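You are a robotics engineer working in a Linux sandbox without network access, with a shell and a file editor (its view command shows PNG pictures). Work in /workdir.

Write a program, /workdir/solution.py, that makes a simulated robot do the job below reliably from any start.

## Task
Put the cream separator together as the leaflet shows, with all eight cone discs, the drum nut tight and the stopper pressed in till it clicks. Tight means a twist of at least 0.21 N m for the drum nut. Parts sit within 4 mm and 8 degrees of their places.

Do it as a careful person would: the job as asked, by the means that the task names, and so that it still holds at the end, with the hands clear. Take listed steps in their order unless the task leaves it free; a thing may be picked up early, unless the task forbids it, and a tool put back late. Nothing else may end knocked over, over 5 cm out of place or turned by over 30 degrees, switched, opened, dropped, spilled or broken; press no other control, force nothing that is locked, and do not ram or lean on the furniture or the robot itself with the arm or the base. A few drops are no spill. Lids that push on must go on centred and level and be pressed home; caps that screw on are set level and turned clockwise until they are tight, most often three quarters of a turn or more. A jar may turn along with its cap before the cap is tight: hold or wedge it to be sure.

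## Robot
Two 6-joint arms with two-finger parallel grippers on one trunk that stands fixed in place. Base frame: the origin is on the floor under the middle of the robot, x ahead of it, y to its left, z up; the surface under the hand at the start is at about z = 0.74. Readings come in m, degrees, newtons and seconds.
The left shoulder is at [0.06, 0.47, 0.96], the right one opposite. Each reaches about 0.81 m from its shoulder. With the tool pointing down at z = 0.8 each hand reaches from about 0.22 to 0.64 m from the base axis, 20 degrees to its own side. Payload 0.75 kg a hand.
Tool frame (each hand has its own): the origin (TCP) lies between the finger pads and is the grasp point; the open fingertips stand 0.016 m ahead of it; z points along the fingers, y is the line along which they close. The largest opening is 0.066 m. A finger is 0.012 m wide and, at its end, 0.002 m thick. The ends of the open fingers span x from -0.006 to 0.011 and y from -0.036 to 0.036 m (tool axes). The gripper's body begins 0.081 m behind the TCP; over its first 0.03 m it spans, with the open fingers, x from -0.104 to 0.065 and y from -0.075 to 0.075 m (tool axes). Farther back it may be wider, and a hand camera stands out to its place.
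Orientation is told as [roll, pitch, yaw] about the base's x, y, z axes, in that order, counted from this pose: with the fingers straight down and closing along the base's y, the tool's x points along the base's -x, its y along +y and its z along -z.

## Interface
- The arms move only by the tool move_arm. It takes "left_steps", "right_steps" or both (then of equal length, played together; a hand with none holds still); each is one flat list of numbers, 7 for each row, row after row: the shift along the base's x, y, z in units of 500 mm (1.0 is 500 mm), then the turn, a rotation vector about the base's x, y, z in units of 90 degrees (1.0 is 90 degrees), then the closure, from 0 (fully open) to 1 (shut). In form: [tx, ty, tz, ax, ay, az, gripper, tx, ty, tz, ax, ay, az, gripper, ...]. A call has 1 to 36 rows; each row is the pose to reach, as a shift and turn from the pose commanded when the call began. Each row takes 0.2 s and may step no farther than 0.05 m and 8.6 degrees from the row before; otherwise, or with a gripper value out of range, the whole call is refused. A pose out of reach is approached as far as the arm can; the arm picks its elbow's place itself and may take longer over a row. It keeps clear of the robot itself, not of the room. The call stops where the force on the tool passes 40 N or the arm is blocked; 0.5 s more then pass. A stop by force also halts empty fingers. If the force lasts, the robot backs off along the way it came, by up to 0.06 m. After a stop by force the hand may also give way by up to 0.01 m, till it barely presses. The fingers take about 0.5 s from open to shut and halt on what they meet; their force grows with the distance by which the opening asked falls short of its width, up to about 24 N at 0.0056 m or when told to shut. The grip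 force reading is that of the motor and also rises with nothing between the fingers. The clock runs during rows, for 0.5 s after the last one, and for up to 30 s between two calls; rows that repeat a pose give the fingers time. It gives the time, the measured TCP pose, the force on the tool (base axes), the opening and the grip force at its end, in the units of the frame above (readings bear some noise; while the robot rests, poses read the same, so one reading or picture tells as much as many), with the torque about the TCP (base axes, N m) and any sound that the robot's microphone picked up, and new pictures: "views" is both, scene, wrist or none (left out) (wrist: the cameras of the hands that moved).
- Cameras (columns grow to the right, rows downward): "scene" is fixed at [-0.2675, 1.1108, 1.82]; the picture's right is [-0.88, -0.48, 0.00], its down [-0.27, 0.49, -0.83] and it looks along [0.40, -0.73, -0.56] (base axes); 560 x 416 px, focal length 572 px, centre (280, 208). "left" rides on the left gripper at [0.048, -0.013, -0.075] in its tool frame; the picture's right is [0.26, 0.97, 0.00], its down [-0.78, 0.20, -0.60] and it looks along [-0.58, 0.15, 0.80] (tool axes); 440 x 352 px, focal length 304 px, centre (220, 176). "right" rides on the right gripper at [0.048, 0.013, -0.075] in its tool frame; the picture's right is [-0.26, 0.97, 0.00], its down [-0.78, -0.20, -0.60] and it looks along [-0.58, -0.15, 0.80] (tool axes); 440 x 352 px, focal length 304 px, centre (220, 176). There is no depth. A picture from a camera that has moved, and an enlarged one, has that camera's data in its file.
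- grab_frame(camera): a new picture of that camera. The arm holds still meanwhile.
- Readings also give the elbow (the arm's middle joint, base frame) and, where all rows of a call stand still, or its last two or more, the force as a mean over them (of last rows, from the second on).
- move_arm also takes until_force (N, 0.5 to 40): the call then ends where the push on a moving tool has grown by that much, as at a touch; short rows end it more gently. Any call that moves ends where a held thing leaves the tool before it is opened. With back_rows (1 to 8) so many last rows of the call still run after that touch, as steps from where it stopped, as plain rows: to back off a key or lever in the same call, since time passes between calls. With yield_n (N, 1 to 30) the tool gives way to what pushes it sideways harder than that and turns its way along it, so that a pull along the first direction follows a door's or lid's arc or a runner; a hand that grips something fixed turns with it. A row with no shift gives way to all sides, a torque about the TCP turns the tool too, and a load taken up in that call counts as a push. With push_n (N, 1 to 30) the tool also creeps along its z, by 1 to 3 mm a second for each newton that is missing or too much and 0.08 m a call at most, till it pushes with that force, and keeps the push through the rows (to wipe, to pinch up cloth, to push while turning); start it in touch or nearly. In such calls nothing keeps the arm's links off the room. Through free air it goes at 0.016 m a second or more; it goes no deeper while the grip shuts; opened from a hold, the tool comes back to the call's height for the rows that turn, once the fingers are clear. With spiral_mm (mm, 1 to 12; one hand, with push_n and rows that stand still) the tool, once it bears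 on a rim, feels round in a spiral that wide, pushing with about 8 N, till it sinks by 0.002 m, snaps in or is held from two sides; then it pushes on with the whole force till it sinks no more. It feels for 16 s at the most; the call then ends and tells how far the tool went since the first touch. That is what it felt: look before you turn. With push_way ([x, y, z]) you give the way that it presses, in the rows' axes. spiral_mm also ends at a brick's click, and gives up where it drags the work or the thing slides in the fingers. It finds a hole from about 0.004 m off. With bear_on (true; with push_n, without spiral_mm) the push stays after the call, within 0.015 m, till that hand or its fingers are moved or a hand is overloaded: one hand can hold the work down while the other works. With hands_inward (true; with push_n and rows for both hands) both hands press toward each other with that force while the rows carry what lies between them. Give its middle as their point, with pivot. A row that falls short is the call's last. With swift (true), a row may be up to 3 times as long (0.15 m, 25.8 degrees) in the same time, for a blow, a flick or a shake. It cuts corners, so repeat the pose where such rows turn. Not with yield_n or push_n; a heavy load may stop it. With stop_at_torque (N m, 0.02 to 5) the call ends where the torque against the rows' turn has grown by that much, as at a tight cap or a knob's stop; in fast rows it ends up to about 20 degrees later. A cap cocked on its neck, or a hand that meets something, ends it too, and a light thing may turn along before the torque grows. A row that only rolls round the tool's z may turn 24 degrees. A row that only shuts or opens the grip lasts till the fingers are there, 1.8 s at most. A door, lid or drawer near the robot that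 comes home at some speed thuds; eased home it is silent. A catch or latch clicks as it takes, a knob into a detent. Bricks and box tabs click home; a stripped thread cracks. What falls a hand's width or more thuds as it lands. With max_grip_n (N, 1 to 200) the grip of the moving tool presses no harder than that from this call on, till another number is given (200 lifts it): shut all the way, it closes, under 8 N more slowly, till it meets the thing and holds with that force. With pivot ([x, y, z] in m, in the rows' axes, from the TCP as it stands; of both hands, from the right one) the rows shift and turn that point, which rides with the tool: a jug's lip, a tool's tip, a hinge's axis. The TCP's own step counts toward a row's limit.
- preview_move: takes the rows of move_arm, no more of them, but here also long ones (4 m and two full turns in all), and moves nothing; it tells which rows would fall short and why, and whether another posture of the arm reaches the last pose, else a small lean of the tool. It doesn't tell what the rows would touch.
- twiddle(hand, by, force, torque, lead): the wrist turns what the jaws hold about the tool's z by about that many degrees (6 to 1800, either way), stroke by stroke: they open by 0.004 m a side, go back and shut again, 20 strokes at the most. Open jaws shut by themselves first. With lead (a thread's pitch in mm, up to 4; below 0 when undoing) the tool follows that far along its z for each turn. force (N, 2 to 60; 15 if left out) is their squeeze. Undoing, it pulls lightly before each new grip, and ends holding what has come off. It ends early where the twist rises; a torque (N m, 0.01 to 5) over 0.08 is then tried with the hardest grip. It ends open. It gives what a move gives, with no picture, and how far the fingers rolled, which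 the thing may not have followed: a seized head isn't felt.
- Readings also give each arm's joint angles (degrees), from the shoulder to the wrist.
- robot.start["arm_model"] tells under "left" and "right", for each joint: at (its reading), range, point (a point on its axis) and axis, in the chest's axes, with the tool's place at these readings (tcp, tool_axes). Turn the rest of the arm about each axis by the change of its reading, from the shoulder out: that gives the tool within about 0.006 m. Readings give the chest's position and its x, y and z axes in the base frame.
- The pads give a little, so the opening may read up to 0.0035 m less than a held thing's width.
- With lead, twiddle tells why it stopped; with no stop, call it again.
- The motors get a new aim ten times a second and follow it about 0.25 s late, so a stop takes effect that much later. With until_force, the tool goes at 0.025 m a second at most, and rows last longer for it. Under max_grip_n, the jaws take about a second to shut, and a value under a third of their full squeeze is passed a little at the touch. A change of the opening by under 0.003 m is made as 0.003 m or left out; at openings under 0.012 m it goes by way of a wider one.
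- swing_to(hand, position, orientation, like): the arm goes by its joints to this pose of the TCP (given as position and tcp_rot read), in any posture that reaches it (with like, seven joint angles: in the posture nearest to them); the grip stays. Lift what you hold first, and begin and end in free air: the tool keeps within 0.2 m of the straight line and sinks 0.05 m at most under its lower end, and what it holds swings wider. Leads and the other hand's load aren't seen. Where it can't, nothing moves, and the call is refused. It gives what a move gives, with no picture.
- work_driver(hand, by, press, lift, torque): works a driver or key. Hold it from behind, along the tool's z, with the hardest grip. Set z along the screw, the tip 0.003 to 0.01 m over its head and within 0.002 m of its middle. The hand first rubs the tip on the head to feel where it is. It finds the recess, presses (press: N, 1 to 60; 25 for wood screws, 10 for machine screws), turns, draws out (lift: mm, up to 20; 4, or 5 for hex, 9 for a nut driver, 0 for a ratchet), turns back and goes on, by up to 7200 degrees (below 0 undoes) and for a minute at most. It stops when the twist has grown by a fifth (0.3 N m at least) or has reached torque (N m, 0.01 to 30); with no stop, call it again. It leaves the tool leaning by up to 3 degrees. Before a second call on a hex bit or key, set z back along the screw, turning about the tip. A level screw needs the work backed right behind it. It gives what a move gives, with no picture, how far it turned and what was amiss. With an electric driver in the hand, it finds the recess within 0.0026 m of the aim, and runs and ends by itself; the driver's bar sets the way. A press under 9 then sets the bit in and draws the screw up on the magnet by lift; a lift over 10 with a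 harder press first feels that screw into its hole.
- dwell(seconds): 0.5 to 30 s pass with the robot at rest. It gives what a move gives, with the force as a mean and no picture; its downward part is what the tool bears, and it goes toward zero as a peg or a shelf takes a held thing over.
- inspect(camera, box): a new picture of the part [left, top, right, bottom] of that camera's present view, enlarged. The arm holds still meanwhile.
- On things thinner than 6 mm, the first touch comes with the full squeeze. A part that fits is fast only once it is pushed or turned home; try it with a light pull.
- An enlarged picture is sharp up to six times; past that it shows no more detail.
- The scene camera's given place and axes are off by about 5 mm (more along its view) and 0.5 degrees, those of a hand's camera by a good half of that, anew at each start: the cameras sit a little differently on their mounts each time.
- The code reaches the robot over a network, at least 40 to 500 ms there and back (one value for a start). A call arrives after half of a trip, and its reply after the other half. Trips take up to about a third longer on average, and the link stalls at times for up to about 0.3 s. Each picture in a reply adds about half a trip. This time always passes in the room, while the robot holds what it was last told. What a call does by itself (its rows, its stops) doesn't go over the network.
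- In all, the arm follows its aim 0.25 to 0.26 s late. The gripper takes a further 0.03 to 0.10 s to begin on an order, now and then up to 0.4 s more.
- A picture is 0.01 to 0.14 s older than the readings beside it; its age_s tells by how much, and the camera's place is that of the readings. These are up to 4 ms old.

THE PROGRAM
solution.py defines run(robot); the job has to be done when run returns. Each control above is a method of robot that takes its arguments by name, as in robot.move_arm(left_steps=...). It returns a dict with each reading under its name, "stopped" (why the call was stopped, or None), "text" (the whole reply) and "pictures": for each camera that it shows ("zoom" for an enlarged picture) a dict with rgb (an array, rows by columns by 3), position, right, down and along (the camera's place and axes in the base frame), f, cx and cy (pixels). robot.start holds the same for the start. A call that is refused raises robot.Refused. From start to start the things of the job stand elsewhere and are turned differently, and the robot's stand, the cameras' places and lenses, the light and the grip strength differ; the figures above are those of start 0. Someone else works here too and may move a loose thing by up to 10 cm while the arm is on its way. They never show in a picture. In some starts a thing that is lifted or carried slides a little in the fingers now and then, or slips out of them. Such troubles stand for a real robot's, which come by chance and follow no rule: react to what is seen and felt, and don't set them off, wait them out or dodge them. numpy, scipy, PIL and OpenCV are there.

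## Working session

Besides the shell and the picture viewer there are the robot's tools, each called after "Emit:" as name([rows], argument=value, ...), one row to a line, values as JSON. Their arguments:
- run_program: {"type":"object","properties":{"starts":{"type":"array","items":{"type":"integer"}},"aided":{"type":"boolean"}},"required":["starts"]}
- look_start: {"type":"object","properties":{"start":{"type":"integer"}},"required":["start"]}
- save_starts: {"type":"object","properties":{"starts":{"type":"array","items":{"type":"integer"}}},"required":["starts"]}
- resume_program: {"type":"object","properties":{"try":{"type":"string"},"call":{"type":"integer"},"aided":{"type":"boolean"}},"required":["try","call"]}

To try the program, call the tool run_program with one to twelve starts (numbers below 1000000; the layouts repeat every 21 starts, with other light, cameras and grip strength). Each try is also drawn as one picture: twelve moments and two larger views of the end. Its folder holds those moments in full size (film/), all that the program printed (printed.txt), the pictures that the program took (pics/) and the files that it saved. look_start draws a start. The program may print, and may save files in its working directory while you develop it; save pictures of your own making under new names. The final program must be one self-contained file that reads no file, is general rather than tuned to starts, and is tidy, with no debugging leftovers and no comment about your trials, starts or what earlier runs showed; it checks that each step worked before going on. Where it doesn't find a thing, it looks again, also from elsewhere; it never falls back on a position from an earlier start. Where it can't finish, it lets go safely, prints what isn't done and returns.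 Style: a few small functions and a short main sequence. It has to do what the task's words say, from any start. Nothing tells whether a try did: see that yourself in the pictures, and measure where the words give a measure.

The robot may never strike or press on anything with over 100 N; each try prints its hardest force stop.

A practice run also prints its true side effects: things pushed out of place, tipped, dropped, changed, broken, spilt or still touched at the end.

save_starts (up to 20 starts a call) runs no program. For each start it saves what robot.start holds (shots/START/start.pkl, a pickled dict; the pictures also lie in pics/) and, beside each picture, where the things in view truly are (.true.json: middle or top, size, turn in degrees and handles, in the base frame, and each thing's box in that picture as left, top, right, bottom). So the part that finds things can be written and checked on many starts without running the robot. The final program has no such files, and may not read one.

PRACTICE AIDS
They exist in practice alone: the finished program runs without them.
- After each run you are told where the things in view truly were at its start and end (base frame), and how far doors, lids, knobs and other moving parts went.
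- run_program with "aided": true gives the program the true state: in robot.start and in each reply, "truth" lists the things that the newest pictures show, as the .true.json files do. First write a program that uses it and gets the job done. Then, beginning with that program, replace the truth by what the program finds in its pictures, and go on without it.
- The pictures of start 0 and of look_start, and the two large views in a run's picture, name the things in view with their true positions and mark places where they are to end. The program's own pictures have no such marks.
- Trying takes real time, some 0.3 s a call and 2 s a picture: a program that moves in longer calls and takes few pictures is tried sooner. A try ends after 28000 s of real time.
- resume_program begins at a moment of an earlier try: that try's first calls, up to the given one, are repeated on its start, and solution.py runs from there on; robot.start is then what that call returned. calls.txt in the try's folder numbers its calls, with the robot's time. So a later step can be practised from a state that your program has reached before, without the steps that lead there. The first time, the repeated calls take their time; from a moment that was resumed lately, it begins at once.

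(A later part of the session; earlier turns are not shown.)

```bash
cd /workdir; cat src/d_parts.py src/j_job.py
```

```text
# ---------------------------------------------------------------- the parts

@dataclass(eq=False)
class Kind:
    """A turned part. Lengths are in mm from the middle of its foot."""
    profile: list       # (radius, height) from the foot over the top inwards
    rims: list = ()     # the corners of the profile that show best from above
    paint: tuple = ()   # a place (radius, height) and the range of hue, saturation and brightness there
    grip: tuple = ()    # where the pads go (radius, height), how far over their tips, and the width there
    rest: float = 0     # height of the foot over the table where it is kept
    stand: str = None   # what it is kept on
    rods: list = ()     # straight edges and pipes: (start, end, radius)
    topples: bool = False
    flare: float = 0    # by how much its wall leans out where the pads go
    boxy: bool = False  # whether only its rims are round

    def __post_init__(self):
        self.profile, self.grip, self.rest = np.array(self.profile) * MM, np.array(self.grip) * MM, self.rest * MM
        self.shell = np.vstack([self.profile[1::-1] - [MM, 0], self.profile])
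        self.rods = [(np.array(a) * MM, np.array(b) * MM, radius * MM) for a, b, radius in self.rods]
        self.radius, self.height = self.profile.max(axis=0)
        slopes = unit(np.diff(self.profile, axis=0))
        sharp = np.concatenate([[True], (slopes[1:] * slopes[:-1]).sum(axis=1) < 0.87, [True]])
        self.corners = self.profile[self.rims if self.boxy else sharp & (self.profile[:, 0] > MM)]
        self.skin = surface(self.profile, self.rods)
        outside = self.profile[:max(self.profile[:, 0].argmax(), 1) + 1] + [BERTH, 0]
        below = [(a - drop * Z, b - drop * Z + BERTH * X, radius + BERTH) for a, b, radius in self.rods for drop in (0, 0.04, 0.08)]
        self.berth = surface(outside, below) if self.topples else self.skin[:0]
        self.tall = len(self.grip) > 0 and self.grip[0] == 0 and self.height > 1.2 * self.radius

    def fallen(self):
        """Its pose as it lies on the longest edge of its hull, with its middle over the origin."""
        hull = self.profile[ConvexHull(self.profile).vertices]
        low, high = max(((a, b) for a, b in zip(hull, np.roll(hull, -1, axis=0)) if b[1] > a[1]),
                        key=lambda edge: edge[1][1] - edge[0][1])
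        rotation = turn(bearing(high - low) * Y)
        return frame(-rotation[0, 2] * self.height / 2 * X - (rotation[2, ::2] @ low) * Z, rotation)


TIP, PAD, BERTH = 15.5 * MM, 3.5 * MM, 12 * MM


def surface(profile, rods):
    """Points all over a turned surface and its rods."""
    rings = [ring for a, b in zip(profile, profile[1:]) for ring in np.linspace(a, b, int(np.linalg.norm(b - a) / (9 * MM)) + 2)]
    return np.vstack([circle(radius, height, int(900 * radius) + 3) for radius, height in rings]
                     + [dotted(a, b, 24)[0] + radius * side for a, b, radius in rods for side in (Y, Z, -Y)])


def pinch(kind):
    """Where the pads hold a part, in the tool's frame."""
    return np.array([PAD, 0, TIP - kind.grip[2]])


def circle(radius, height, count):
    angles = np.arange(count) * 2 * np.pi / count
    return np.column_stack([radius * np.cos(angles), radius * np.sin(angles), np.full(count, height)])


def dotted(start, end, most=12):
    count = int(np.clip(np.linalg.norm(end - start) / (3 * MM), 1, most))
    return start + np.outer((np.arange(count) + 0.5) / count, end - start), np.tile((end - start) / count, (count, 1))


def line(points, radius=0):
    return [(a, b, radius) for a, b in zip(points, points[1:])]


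def oblong(length, width, height):
    return line([(x * length / 2, y * width / 2, height) for x, y in ((1, 1), (-1, 1), (-1, -1), (1, -1), (1, 1))])


RED, ORANGE = ((-20, 18), (0.5, 1), (0.1, 1)), ((15, 42), (0.5, 1), (0.4, 1))
YELLOW, BLUE = ((36, 64), (0.45, 1), (0.2, 1)), ((-160, -115), (0.35, 1), (0.1, 1))
PALE, BLACK = ((-180, 180), (0, 0.3), (0.3, 1)), ((-180, 180), (0, 1), (0, 0.35))
CRANK = line([(50, 0, 78), (85, 0, 78)], 12.6) + line([(83, 0, 19), (135, 0, 19)], 8.3)

KINDS = {
    "housing": Kind([(58, 12), (47, 21), (47, 86), (57, 100), (57, 114), (48, 114), (48, 124), (45.7, 124),
                     (45.7, 105), (18.2, 105), (18.2, 110), (0, 110)], [4, 6, 7], (52, 114, RED),
                    rods=oblong(139, 159, 9) + CRANK),
    "bowl": Kind([(54, 0), (54, 10), (77.3, 30), (84, 45), (87.3, 60), (89.6, 78), (92, 86.3), (87.4, 88.5), (85, 60),
                  (81, 44), (73, 30), (60, 20), (40, 14), (11.5, 12), (11.5, 29.7), (8, 29.7)], [6, 7],
                 (89.5, 88.3, PALE), grip=(88, 76, 12, 5.7), topples=True, flare=8 * DEG),
    "skim milk spout": Kind([(54, 0), (54, 72), (49.7, 72), (49.7, 79), (46.6, 79), (46.6, 69), (51, 69), (51, 60.5),
                             (24.7, 69.2), (24.7, 66.2)], [1, 4, 8], (51, 72, PALE), grip=(50.3, 71, 6, 7.5),
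                            rods=line([(56, 0, 59.4), (100, 0, 52), (122, 0, 34)], 7), topples=True),
    "cream spout": Kind([(54, 0), (54, 25.7), (49.7, 25.7), (49.7, 32.7), (46.6, 32.7), (46.6, 22.8), (51, 22.8), (51, 11),
                         (20.8, 19.7), (20.8, 16.7)], [1, 4, 8], (51, 25.7, YELLOW), grip=(50.3, 24.5, 6, 7.5),
                        rods=line([(56, 0, 17.2), (85, 0, 15.2), (103, 0, 9.2)], 7), topples=True),
    "float chamber": Kind([(54, 0), (54, 33.8), (49.7, 33.8), (49.7, 40.6), (46.6, 40.6), (46.6, 30.8), (51, 30.8),
                           (51, 12.1), (33.3, 12.1), (33.3, 17.5), (31.1, 17.5), (31.1, 12.1), (2.5, 12.1)], [1, 4, 9],
                          (20, 12.1, PALE), grip=(50.3, 32, 8, 7.5), topples=True),
    "drum base": Kind([(39, 0), (39, 19), (36.6, 19), (36.6, 8), (17.7, 8), (10.1, 21), (6.9, 21), (6.9, 94), (5.9, 95),
                       (4.7, 95), (4.7, 60)], [1, 2, 4, 9], (26, 8, PALE), grip=(0, 75, 12, 13.8)),
    "drum hood": Kind([(34.5, 0), (34.5, 37.1), (18.8, 56), (18.8, 75), (7.7, 75), (7.7, 72)], [1, 3, 4],
                      (13, 75, PALE), grip=(0, 67, 8, 37.6)),
    "cone disc": Kind([(29, 0), (29, 1.6), (15, 17.5), (11.5, 17.5), (11.5, 16)], [1, 3], (22, 9.6, PALE),
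                      grip=(0, 0.8, 6, 58), rest=22, stand="peg"),
    "disc carrier": Kind([(29, 0), (29, 1.6), (15, 17.5), (9.9, 17.5), (9.9, 57), (8.9, 58), (7.4, 58), (7.4, 30)],
                         [1, 4, 6], (22, 9.6, PALE), grip=(0, 44, 12, 19.8)),
    "necked disc": Kind([(29, 0), (29, 1.6), (14, 17.4), (14, 37.8), (11.5, 37.8), (11.5, 17)], [1, 3, 4],
                        (22, 9, BLUE), grip=(0, 30, 8, 28)),
    "sealing ring": Kind([(35, 0), (35, 4), (31, 4), (31, 0)], [1, 2], (33, 4, RED), grip=(33, 2, 3, 4),
                         rest=12, stand="bar"),
    "float": Kind([(27, 0), (27, 17), (0, 18)], [1], (15, 18, ORANGE), grip=(0, 13, 5, 54)),
    "stopper": Kind([(5.9, 0), (5.9, 83), (11.7, 83), (11.7, 100), (0, 100)], [3], (5, 100, BLACK),
                    grip=(0, 95, 8, 23.4), rest=4.7, stand="block"),
    "drum nut": Kind([(15.6, 0), (15.6, 11.4), (7, 11.4), (7, 0)], [1, 2], (11, 11.4, YELLOW), grip=(0, 8.7, 4, 31.2)),
    "peg": Kind([(13.6, 12), (13.6, 38), (9.4, 38), (9.4, 42.4), (0, 42.4)], [1]),
    "block": Kind([(25, 0), (25, 35), (6.8, 35)], [2], rods=oblong(50, 50, 35), boxy=True),
    "bar": Kind([(1, 11), (1, 12)], rods=oblong(90, 24, 12)),
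}


def hidden(points, eye, profile):
    """Which points a turned surface hides from the eye."""
    ray, length = unit(eye - points), np.linalg.norm(eye - points, axis=1, keepdims=True)
    (radius, height), (widening, rise) = profile[:-1].T, np.diff(profile, axis=0).T
    rise = np.where(np.abs(rise) < 1e-6, 1e-6, rise)
    wall, slope = radius + widening / rise * (points[:, 2:] - height), widening / rise * ray[:, 2:]
    a = (ray[:, :2] ** 2).sum(axis=1, keepdims=True) - slope ** 2 + 1e-12
    b = (points[:, :2] * ray[:, :2]).sum(axis=1, keepdims=True) - wall * slope
    root = b * b - a * ((points[:, :2] ** 2).sum(axis=1, keepdims=True) - wall ** 2)
    hit = np.zeros(len(points), bool)
    for sign in (1, -1):
        way = (sign * np.sqrt(np.abs(root)) - b) / a
        part = (points[:, 2:] + way * ray[:, 2:] - height) / rise
        hit |= ((root > 0) & (way > 0.6 * MM) & (way < length) & (part >= 0) & (part <= 1)).any(axis=1)
    return hit


def turned_edges(kind, eye):
    """Points on the rims and the silhouette, each with the step along its edge."""
    edges = []
    for radius, height in kind.corners:
        points = circle(radius, height, int(250 * np.sqrt(radius) * np.clip(0.22 / np.linalg.norm(eye - height * Z), 1, 1.7)))
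        edges.append((points, np.cross(Z, points) * 2 * np.pi / len(points)))
    for (r0, z0), (r1, z1) in () if kind.boxy else zip(kind.profile, kind.profile[1:]):
        cosine = (r0 + (r1 - r0) * (eye[2] - z0) / (z1 - z0)) / np.hypot(*eye[:2]) if abs(z1 - z0) > 3 * MM else 1
        for sign in (1, -1) if abs(cosine) < 0.95 else ():
            side = heading(bearing(eye) + sign * np.arccos(cosine))
            edges.append(dotted(r0 * side + z0 * Z, r1 * side + z1 * Z))
    return edges


def rod_edges(rods, eye):
    edges = []
    for start, end, radius in rods:
        side = radius * unit(np.cross(end - start, eye - start))
        edges += [dotted(start + sign * side, end + sign * side) for sign in ((1, -1) if radius else (1,))]
    return edges


class Thing:
    """A part and what is known of its pose, which is told in the tool's frame while an arm holds it."""

    def __init__(self, name, pose, belief):
        self.name, self.kind, self.belief = name, KINDS.get(name), belief
        self.slots, self.base, self.holder, self.stand = belief.add(np.zeros(6)), pose, None, None
        self.rods, self.missed = [], False

    def suppose(self, pose, shift, spin=(0.2, 0.2, 5), holder=None):
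        """Starts afresh from a guess that may be off by shift (mm) and spin (degrees)."""
        self.base, self.holder = pose, holder
        self.belief.forget(self.slots, np.concatenate([np.multiply(shift, MM), np.multiply(spin, DEG)]))

    def play(self, shift, spin):
        """The changes of its pose, one in each column, if it shifts (mm) and spins (degrees) where it is held."""
        changes = np.diag(np.concatenate([np.multiply(shift, MM), np.multiply(spin, DEG)]))
        if self.holder:
            changes[:3] += np.cross(changes[3:].T, self.local()[:3, 3] - pinch(self.kind)).T
        return changes

    def doubt(self, shift, spin=(0, 0, 0)):
        """Allows for its having moved by shift (mm) and spin (degrees)."""
        changes = self.play(shift, spin)
        self.belief.cov[np.ix_(self.slots, self.slots)] += changes @ changes.T

    def local(self):
        change = self.belief.mean[self.slots]
        return nudged(self.base, change[:3], change[3:])

    def pose(self):
        return self.holder.tool() @ self.local() if self.holder else self.local()

    def place(self):
        return self.pose()[:3, 3]

    def middle(self):
        return apply(self.pose(), 0.6 * self.kind.height * Z)

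    def yaw(self):
        return bearing(self.pose()[:3, 0])

    def level(self):
        """The height of its foot over the table."""
        return self.place()[2] - TABLE

    def lean(self):
        return np.arccos(min(self.pose()[2, 2], 1))

    def highest(self):
        """The level of the highest point of its foot."""
        return self.level() + self.kind.profile[0, 0] * np.sin(self.lean())

    def stance(self):
        """Its pose, but for its turn about its own axis."""
        return frame(self.place(), turn(self.lean() * unit(np.cross(Z, self.pose()[:3, 2]))))

    def jacobian(self):
        if self.holder:
            return self.holder.jacobian(self.place(), self.slots)
        return np.eye(len(self.belief.mean))[self.slots]

    def skin(self):
        return apply(self.pose(), self.kind.skin)

    def edges(self, eye):
        return (turned_edges(self.kind, eye) if self.kind else []) + rod_edges(self.rods, eye)

    def hides(self, points, eye):
        back = inverse(self.pose())
        points, eye = apply(back, points), apply(back, eye)
        ray, middle = unit(eye - points), self.kind.height / 2 * Z
        near = np.linalg.norm(np.cross(middle - points, ray), axis=1) < np.hypot(self.kind.radius, middle[2])
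        if near.any():
            near[near] = hidden(points[near], eye, self.kind.shell)
        return near



# ---------------------------------------------------------------- the job

@dataclass
class Step:
    """A step of the leaflet, in mm over the table and degrees from the crank's side; the fields are those of a place."""
    name: str
    onto: str
    entry: float
    seat: float
    release: float = 0
    yaw: float = None
    twist: float = 0
    slant: float = 0
    fasten: object = None

    def part(self, bench):
        return min(bench.named(self.name), key=lambda part: np.linalg.norm(part.place() - bench.right.shoulder))

    def place(self, bench):
        anchor = next(part for part in bench.stack if part.name == self.onto)
        top = max(part.level() + part.kind.height for part in bench.stack)
        yaw = None if self.yaw is None else bench.stack[0].yaw() + self.yaw * DEG
        return Place(anchor, self.seat * MM, top, self.entry * MM, self.release * MM, yaw, self.twist * DEG,
                     self.slant * DEG, self.fasten)


DRUM = [Step("drum base", "housing", 122, 110.3, twist=108),
        Step("sealing ring", "drum base", 143, 118, 133.5, slant=20),
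        Step("disc carrier", "drum base", 192, 118),
        *[Step("cone disc", "drum base", 163, 122 + 4 * i, max(138, 128 + 4 * i)) for i in range(8)],
        Step("necked disc", "drum base", 163, 154),
        Step("drum hood", "drum base", 135, 122),
        Step("drum nut", "drum base", 206, 197.5, 203, twist=72, fasten=tighten)]
COVERS = [Step("skim milk spout", "housing", 125, 114, yaw=125),
          Step("cream spout", "skim milk spout", 194, 186, yaw=-125),
          Step("float chamber", "cream spout", 219, 211.7),
          Step("float", "float chamber", 236, 224, 236),
          Step("bowl", "float chamber", 253, 246.3),
          Step("stopper", "bowl", 277, 259, 263.5, fasten=press)]


def foreseen(bench, steps):
    """The bench as it will be after these steps."""
    later = copy.copy(bench)
    for step in steps:
        part, place = step.part(later), step.place(later)
        seated = Thing(step.name, frame(place.at(place.seat), turn((place.yaw or 0) * Z)), Filter())
        later.things, later.stack = [seated, *(thing for thing in later.things if thing is not part)], [*later.stack, seated]
    return later


def make_way(bench, steps, bearable):
    """Moves those parts to better places that would be hard to bring once the stack has grown."""
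    for index, step in enumerate(steps):
        thing = step.part(bench)
        for _ in range(0 if thing.kind.stand else 6):
            later = foreseen(bench, steps[:index])
            waiting = plan(later, thing, step.place(later)).cost
            if waiting < bearable:
                break
            hold = relay(bench, later, thing, step.place(later))
            if hold.cost < min(waiting, 2 * HARD):
                move(bench, thing, hold)
            elif waiting < 2 * HARD or not push(bench, later, thing):
                break


def assemble(bench, step):
    """Puts a part in its place, and goes on till it is seen to sit there."""
    for thing in [thing for thing in bench.things if thing.missed and thing not in bench.stack]:
        if not bench.inspect(thing):
            bench.search(thing)
    thing, place, fast = step.part(bench), step.place(bench), not step.fasten
    for _ in range(8):
        hold = plan(bench, thing, place)
        if place.slant and place.has(thing) and thing.level() < place.release - 5 * MM:
            with contextlib.suppress(Trouble):
                tuck(bench, thing, place)
        elif hold.cost < np.inf:
            fast |= move(bench, thing, hold) and hold.place is place
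        elif not place.has(thing) and not push(bench, bench, thing):
            break
        if fast and (place.seats(thing) or place.has(thing) and hold.cost == np.inf):
            bench.stack.append(thing)
            return
    raise Trouble(f"the {thing.name} is not in its place")


def run(robot):
    bench = Bench(robot)
    try:
        bench.survey()
        make_way(bench, DRUM + COVERS, 2 * HARD - 3)
        for step in DRUM:
            assemble(bench, step)
        make_way(bench, COVERS, EASY)
        for step in COVERS:
            assemble(bench, step)
    except Trouble as trouble:
        print("Not finished:", trouble)
    bench.park()
```

```bash
cd /workdir; cat src/f_plan.py src/h_plan.py
```

```text
# ---------------------------------------------------------------- keeping clear

def brick(*spans):
    return solid(np.array(list(itertools.product(*spans))) * MM)


HAND = [brick((-25, 25), (-75, 75), (-100, -78)), brick((20, 65), (-30, 30), (-100, -72)),
        brick((-106, -20), (-30, 30), (-145, -95)), brick((-32, 32), (-35, 35), (-235, -95))]
PLATFORM = np.array([[x, y, 0.84] for x in (0.177, 0.15, 0.12, 0.09) for y in np.arange(-0.9, 0.9, 0.015)])


def distances(bodies, points):
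    return np.array([(planes[:, :3] @ points.T + planes[:, 3:]).max(axis=0).min(initial=0.1) for _, planes in bodies])


def room(arm, joints, gap, points, load=(), own=np.zeros((0, 3))):
    """How far the fingers and their load, and how far hand and forearm are from the points and the table."""
    _, places, tool = chain(joints + arm.belief.mean[arm.zero], arm.shoulder)
    points = apply(inverse(tool), np.vstack([points, own]))
    foreign = np.arange(len(points)) < len(points) - len(own)
    sizes = np.einsum("ij,ij->i", points, points)
    tips = distances(fingers(round(gap, 3)), points[foreign & (sizes < 0.11 ** 2)])
    tips = np.concatenate([tips, distances(load, points[sizes < 0.22 ** 2])])
    floor = [apply(tool, corners)[:, 2].min() - TABLE - 4 * MM for corners, _ in HAND]
    body = np.minimum(distances(HAND, points[(sizes < 0.27 ** 2) & (points[:, 2] < -0.03)]), floor)
    wrist, elbow = apply(inverse(tool), places[[3, 2]])
    far = points[points[:, 2] < -0.08] - wrist
    along = np.clip(far @ (elbow - wrist) / 0.3 ** 2, 0, 1)
    forearm = np.linalg.norm(far - np.outer(along, elbow - wrist), axis=1).min(initial=0.2) - 0.05
    return tips, np.append(body, forearm)


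def clearance(arm, joints, gap, points, load=()):
    return min(part.min() for part in room(arm, joints, gap, points, load))


def strain(joints):
    """A cost that grows towards the joints' limits."""
    slack = np.minimum(joints - LOWEST, HIGHEST - joints)
    return np.sum((3 * DEG / (slack + 2 * DEG)) ** 2) + 0.1 * joints[3] ** 2 + 0.02 / joints[4] ** 2 if slack.min() > 0 else np.inf


def crowding(tips, body):
    """A cost that grows as the hand nears things."""
    if tips.min() < -1 * MM or body.min() < 0:
        return np.inf
    return np.sum((3 * MM / (tips + 3 * MM)) ** 2) + np.sum((14 * MM / (body + 2 * MM)) ** 2)


def detours(arm, goal, lowest, attempt):
    """Pairs of postures to pass on the way to the goal: ever higher over its ends, then scattered about those."""
    levels, chance = np.arange(lowest, 1.3, 0.04), np.random.default_rng(attempt)
    plain = levels[:0] if attempt else levels
    for level, scatter in [*zip(plain, 0 * plain), *zip(chance.choice(levels, 150), np.linspace(3, 20, 150) * DEG)]:
        stops = [arm.raised(end, level) if arm.tool(end)[2, 3] < level else end for end in (arm.joints, goal)]
        stops += scatter * chance.standard_normal((2, 6)) * [1, 0.7, 0.7, 1, 1, 4]
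        yield np.clip(stops, np.minimum(LOWEST, [arm.joints, goal]), np.maximum(HIGHEST, [arm.joints, goal]))


def route(arm, goal, points, load=(), attempt=0):
    """Rows to the goal that keep clear of the points; near its ends the way may be as narrow as it is there."""
    def space(joints):
        return np.append(np.concatenate(room(arm, joints, arm.gap, points, load)), arm.tool(joints)[2, 3] - TABLE)

    def shortfall(joints):
        ways = [np.linalg.norm(arm.tool(joints)[:3, 3] - end[:3, 3]) + 0.1 * np.linalg.norm(turn_between(arm.tool(joints), end))
                for end in ends]
        needed = np.min([np.minimum(gap - 3 * MM + 0.2 * way, 30 * MM) for gap, way in zip(gaps, ways)], axis=0)
        return max(((needed - space(joints)) / (np.maximum(needed, 0) + 6 * MM)).max(), 0)

    ends, gaps = [arm.tool(), arm.tool(goal)], [space(arm.joints), space(goal)]
    hang = max([0, *(-(corners @ ends[0][2, :3]).min() for corners, _ in load)])
    far = np.linalg.norm((ends[1] - ends[0])[:2, 3]) > 0.1
    best, least = None, 0.85
    for stops in detours(arm, goal, TABLE + 0.13 + hang if far else min(end[2, 3] for end in ends), attempt):
        stops = [arm.joints, *stops, goal]
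        rows = [row for start, end in zip(stops, stops[1:]) if np.any(start != end) for row in arm.sweep(start, end)]
        if all(shortfall(row) < least for row in rows[::4] + rows):
            best, least = rows, max(map(shortfall, rows), default=0) - 0.05
        if least < 0.05:
            break
    if best is None:
        raise Trouble(f"the {arm.name} arm has no clear way")
    return best


def travel(arm, goal, points, load=()):
    """Takes an arm to these joint readings. Where it does not get through, it tries another way."""
    for attempt in range(3):
        try:
            if arm.play(route(arm, goal, points, load, attempt)):
                arm.retreat = Z
                return
        except Trouble as trouble:
            print(trouble)
    raise Trouble(f"the {arm.name} arm does not get there")


# ---------------------------------------------------------------- choosing a hold

TILTS = np.array([-55, -48, -40, -30, -20, -10, 0, 10, 20, 30, 38, 45, 50, 55, 65, 78]) * DEG
AZIMUTHS = np.arange(0, 360, 12) * DEG


def hand_on(kind, tilt, side, azimuth, slant=0.0):
    """The tool's pose from the foot of a part that it holds; side tells which wall a pinch takes."""
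    pads = frame((0, side * kind.grip[0], kind.grip[1]), turn(-side * kind.flare * X) @ pointing(0, tilt))
    return frame(rotation=turn(azimuth * Z) @ turn(-slant * Y)) @ pads @ frame(-pinch(kind))


def opening(kind):
    return min(kind.grip[3] + 16 * MM, FULL_GAP)


def digging(pose, gap):
    """How far the fingertips would be under the table's top, beyond just touching it."""
    tips = apply(pose, np.vstack([finger_section(gap, side, 0) for side in (1, -1)]))
    return max(TABLE - 1 * MM - tips[:, 2].min(), 0)


def foot_unseen(kind, tilt):
    """Whether the hand's camera misses the foot of a slender part, and with it how that leans in the fingers."""
    return kind.height > 5 * kind.radius and abs(tilt) > 15 * DEG and tilt > -45 * DEG


def hold_costs(arm, kind, stance, lift, gap, points, slant=0.0):
    """The cost of each hold (tilt, side, azimuth) on a part that stands like that and is lifted off its place."""
    costs = np.full((len(TILTS), 2, len(AZIMUTHS)), np.inf)
    own = apply(stance, kind.skin[np.hypot(*kind.skin[:, :2].T) < kind.radius + MM])
    points = points[np.linalg.norm(points - stance[:3, 3], axis=1) < 0.55]
    for (i, tilt), (j, side), (k, azimuth) in itertools.product(
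            enumerate(TILTS), enumerate((1, -1) if kind.grip[0] else (1,)), enumerate(AZIMUTHS)):
        pose = stance @ hand_on(kind, tilt, side, azimuth, slant)
        if within_limits(solve(pose, arm.shoulder) + [0, 0, 8 * DEG, 0, 0, 0]) and digging(pose, gap) < kind.grip[2]:
            low, high = arm.joints_for(pose), arm.joints_for(nudged(pose, lift * Z))
            leaning = (1.6 if kind.tall else 0.4) * (tilt + slant) ** 2 + 3 * (tilt > 60 * DEG) + 2 * foot_unseen(kind, tilt)
            cost = max(strain(low), strain(high)) + leaning + 0.02 * low[5] ** 2 + digging(pose, gap) / MM
            if cost < np.inf:
                costs[i, j, k] = cost + crowding(*room(arm, low, gap, points, own=own))
    return costs


def best_hold(taking, putting, turned=None, pipe=None):
    """The least cost of taking and putting, with its tilt, side and both azimuths.

    The hand keeps away from a pipe that points that way, and turns by as much as the part is to be turned.
    """
    if pipe is not None:
        taking = np.where(np.abs(wrap(AZIMUTHS + np.array([[90], [-90]]) * DEG - pipe)) < 30 * DEG, np.inf, taking)
    total = taking[..., :, None] + putting[..., None, :]
    if turned is not None:
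        total = np.where(np.abs(wrap(AZIMUTHS - AZIMUTHS[:, None] - turned)) > AZIMUTHS[1] * 0.51, np.inf, total)
    i, j, take, put = np.unravel_index(total.argmin(), total.shape)
    return total.min(), TILTS[i], (1, -1)[j], AZIMUTHS[take], AZIMUTHS[put]


# ---------------------------------------------------------------- planning a move

@dataclass
class Place:
    """Where a part is to go: onto the axis of another. Heights are those of the part's foot over the table."""
    anchor: Thing
    seat: float
    top: float = 0          # of what it has to clear on the way there
    entry: float = 0        # where the close fit begins
    release: float = 0      # where it is let go, if the fingers do not follow it to its seat
    yaw: float = None       # of its pipe
    twist: float = 0        # by how much the hand has to turn it there
    slant: float = 0        # by how much it is tipped to go in with one edge first
    fasten: object = None   # what makes it fast

    def at(self, level):
        pose = self.anchor.pose()
        return pose[:3, 3] + pose[:3, 2] * (TABLE + level - pose[2, 3])

    def aside(self, thing):
        return np.linalg.norm(thing.place() - self.at(thing.level()))

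    def has(self, thing):
        """Whether a thing is at this place, if not yet in it."""
        return self.aside(thing) < 15 * MM and self.seat - 5 * MM < thing.level() < max(self.top, self.seat) + 15 * MM

    def seats(self, thing):
        turned = 0 if self.yaw is None else abs(wrap(thing.yaw() - self.yaw))
        return self.aside(thing) < 3.5 * MM and abs(thing.highest() - self.seat) < 4.5 * MM and turned < 5 * DEG


@dataclass
class Hold:
    """How an arm takes a part to a place."""
    cost: float
    tilt: float
    side: int
    taking: float
    putting: float
    arm: Arm
    place: Place
    blind: bool = False     # whether it goes by the arm's readings alone, to find the way back exactly


HOVER, GAP = 22 * MM, 14 * MM
RELAY, EASY, HARD = 2, 5, 7


def headroom(kind):
    """How far over its grip the hand has its fingertips well clear of a part."""
    return kind.height - kind.grip[1] + kind.grip[2] + HOVER


def mark(point):
    return Thing("mark", frame([*point[:2], TABLE]), Filter())


def place_on(stand, kind):
    top = stand.kind.height
    return Place(stand, kind.rest, top, top - 16 * MM * (stand.name == "peg"), (top - 12 * MM) * (stand.name == "block"))


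def taking_costs(bench, thing, stance=None):
    """For each arm, the costs of the holds on a thing where it is."""
    stance, points = thing.stance() if stance is None else stance, bench.points(without=thing)
    return {arm: hold_costs(arm, thing.kind, stance, headroom(thing.kind), opening(thing.kind), points)
            for arm in bench.arms}


def putting_costs(bench, thing, place):
    """For each arm, the costs of the holds on a thing at a place."""
    kind, low, points = thing.kind, place.release or place.seat, bench.points(without=thing)
    lift, gap = max(place.top + HOVER - low, headroom(kind)), min(kind.grip[3] + 8 * MM, FULL_GAP)
    costs = {arm: hold_costs(arm, kind, frame(place.at(low)), lift, gap, points, place.slant) for arm in bench.arms}
    return {arm: np.max([np.roll(cost, shift, axis=2) for shift in range(round(place.twist / AZIMUTHS[1]) + 1)], axis=0)
            for arm, cost in costs.items()}


def cheapest(holds):
    return min(holds, key=lambda hold: hold.cost, default=Hold(np.inf, *[None] * 6))


def either_arm(taking, putting, place, pipe=None, turned=None):
    turned = turned if pipe is None else place.yaw - pipe
    return cheapest(Hold(*best_hold(taking[arm], putting[arm], turned, pipe), arm, place) for arm in taking)


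def room_at(points, spot):
    """How near the points come to a spot, as seen from above."""
    return np.linalg.norm(points[:, :2] - spot[:2], axis=1).min()


def room_along(points, start, end):
    return min(room_at(points, spot) for spot in np.linspace(start, end, 7)[1:])


def resting_places(bench, thing, count=4):
    """Free places to put a thing down: within the best reach of the right arm and, from the left side, of both arms."""
    def for_right(point):
        return abs(np.hypot(*(point - bench.right.shoulder)[:2]) - 0.42)

    def for_both(point):
        return max(np.hypot(*(point - arm.shoulder)[:2]) for arm in bench.arms)

    if thing.kind.stand:
        taken = [other.stand for other in bench.things if other is not thing]
        free = [(0, place_on(stand, thing.kind)) for stand in bench.named(thing.kind.stand) if stand not in taken]
    else:
        points, width = bench.points(without=thing)[::3], np.hypot(*thing.kind.skin[:, :2].T).max()
        gaps = [(room_at(points, spot) - width, spot)
                for spot in grid(np.arange(0.28, 0.57, 0.02), np.arange(-0.75, 0.35, 0.02), TABLE)]
        free = [(min(gap, 0.09), Place(mark(spot), 0)) for gap, spot in gaps if gap > 0.04]
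    places = []
    for awkward in (for_right, for_both)[:1 + int(thing.place()[1] > bench.stack[0].place()[1])]:
        wanted = len(places) + count
        for _, place in sorted(free, key=lambda option: awkward(option[1].at(0)) - 2 * option[0]):
            if len(places) < wanted and all(np.linalg.norm(place.at(0) - other.at(0)) > 0.05 for other in places):
                places.append(place)
    return places


def relay(bench, later, thing, place):
    """The best hold for putting a thing down where it can be taken on to its place when the bench is as it is later."""
    pipe, holds = None if place.yaw is None else thing.yaw(), []
    taking, putting = taking_costs(bench, thing), putting_costs(later, thing, place)
    for stop in resting_places(bench, thing):
        resting, retaking = putting_costs(bench, thing, stop), taking_costs(later, thing, frame(stop.at(stop.seat)))
        for stop.yaw in [None] if pipe is None else AZIMUTHS:
            holds.append(either_arm(taking, resting, dataclasses.replace(stop), pipe))
            holds[-1].cost += RELAY + either_arm(retaking, putting, place, stop.yaw).cost
    return cheapest(holds)


def plan(bench, thing, place):
    """The best hold for taking a thing to its place or, if there is no easy one, to a place on the way there."""
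    pipe, turned = None if place.yaw is None else thing.yaw(), 0 if place.has(thing) else None
    direct = either_arm(taking_costs(bench, thing), putting_costs(bench, thing, place), place, pipe, turned)
    return direct if direct.cost < RELAY + 0.5 else cheapest([direct, relay(bench, bench, thing, place)])


def longest_stroke(bench, thing, place):
    """The hold with which an arm can turn a thing in its place furthest clockwise, and that angle."""
    strokes = []
    for arm, costs in putting_costs(bench, thing, dataclasses.replace(place, twist=0)).items():
        for (i, tilt), (k, azimuth) in itertools.product(enumerate(TILTS), enumerate(AZIMUTHS)):
            worst = np.maximum.accumulate(costs[i, 0, (k - np.arange(18)) % len(AZIMUTHS)])[3:]
            total = worst + 3 * abs(tilt) + 6 / AZIMUTHS[3:18]
            strokes.append((Hold(total.min(), tilt, 1, azimuth, azimuth, arm, place), AZIMUTHS[3 + total.argmin()]))
    return min(strokes, key=lambda stroke: stroke[0].cost)


def free_pushes(points, thing, radius):
    """Where a rod begins, the direction and the length of each push for which the table has room."""
    for direction, length in itertools.product(map(heading, AZIMUTHS), np.array([25, 40, 55]) * MM):
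        centre, way = thing.place(), length * direction
        start = centre - (radius + GAP) * direction
        if ((centre + way)[0] < max(centre[0], 0.68) and room_along(points, centre, centre + way) > thing.kind.radius + 3 * MM
                and room_along(points, start - 0.2 * way, start + way) > 10 * MM):
            yield start, direction, length


def handy_spots(points, benches, thing):
    """Free spots at which a thing can be taken on one of these benches, the nearest first."""
    for shift in sorted(grid(*[np.arange(-0.14, 0.15, 0.02)] * 2, 0), key=np.linalg.norm)[1:]:
        spot = thing.place() + shift
        if spot[0] < max(thing.place()[0], 0.68) and room_at(points, spot) > thing.kind.radius + 3 * MM:
            if any(costs.min() < EASY for bench in benches for costs in taking_costs(bench, thing, frame(spot)).values()):
                yield spot


def plan_push(bench, later, thing, rod):
    """The best hold on the stopper for pushing a thing towards a spot where it can be taken, and the way of that push."""
    def remainder(goal):
        return min((np.linalg.norm(spot - goal) + 50 * MM * (room_along(points, goal, spot) < thing.kind.radius)
                    for spot in spots), default=np.inf) / MM

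    widening, rise = np.diff(thing.kind.profile, axis=0).T
    radius, level = thing.kind.profile[np.argmax(rise * (widening == 0))]
    points, taking, best = bench.points(without=thing), taking_costs(bench, rod), (cheapest([]), None)
    spots = list(itertools.islice(handy_spots(points, {bench, later}, thing), 12))
    rated = [(remainder(thing.place() + length * direction), start, direction, length)
             for start, direction, length in free_pushes(points, thing, radius)]
    for (cost, start, direction, length), slant in itertools.product(sorted(rated, key=lambda push: push[0]), AZIMUTHS[:4]):
        if cost + 3 * slant < min(best[0].cost - 4, remainder(thing.place())):
            back, way = slant * (thing.kind.height - level) * direction, (length + GAP - 6 * MM) * direction
            places = [Place(mark(point), level + 6 * MM, thing.kind.height, slant=slant) for point in (start - back, start + way)]
            first, last = (putting_costs(bench, rod, place) for place in places)
            swing = np.abs(np.cos(AZIMUTHS - bearing(direction)))
            hold = either_arm(taking, {arm: np.maximum(first[arm], last[arm]) + swing for arm in first}, places[0])
            hold.cost, hold.blind = hold.cost + cost + 3 * slant, foot_unseen(rod.kind, hold.tilt)
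            best = min(best, (hold, way + back), key=lambda option: option[0].cost)
    return best
```

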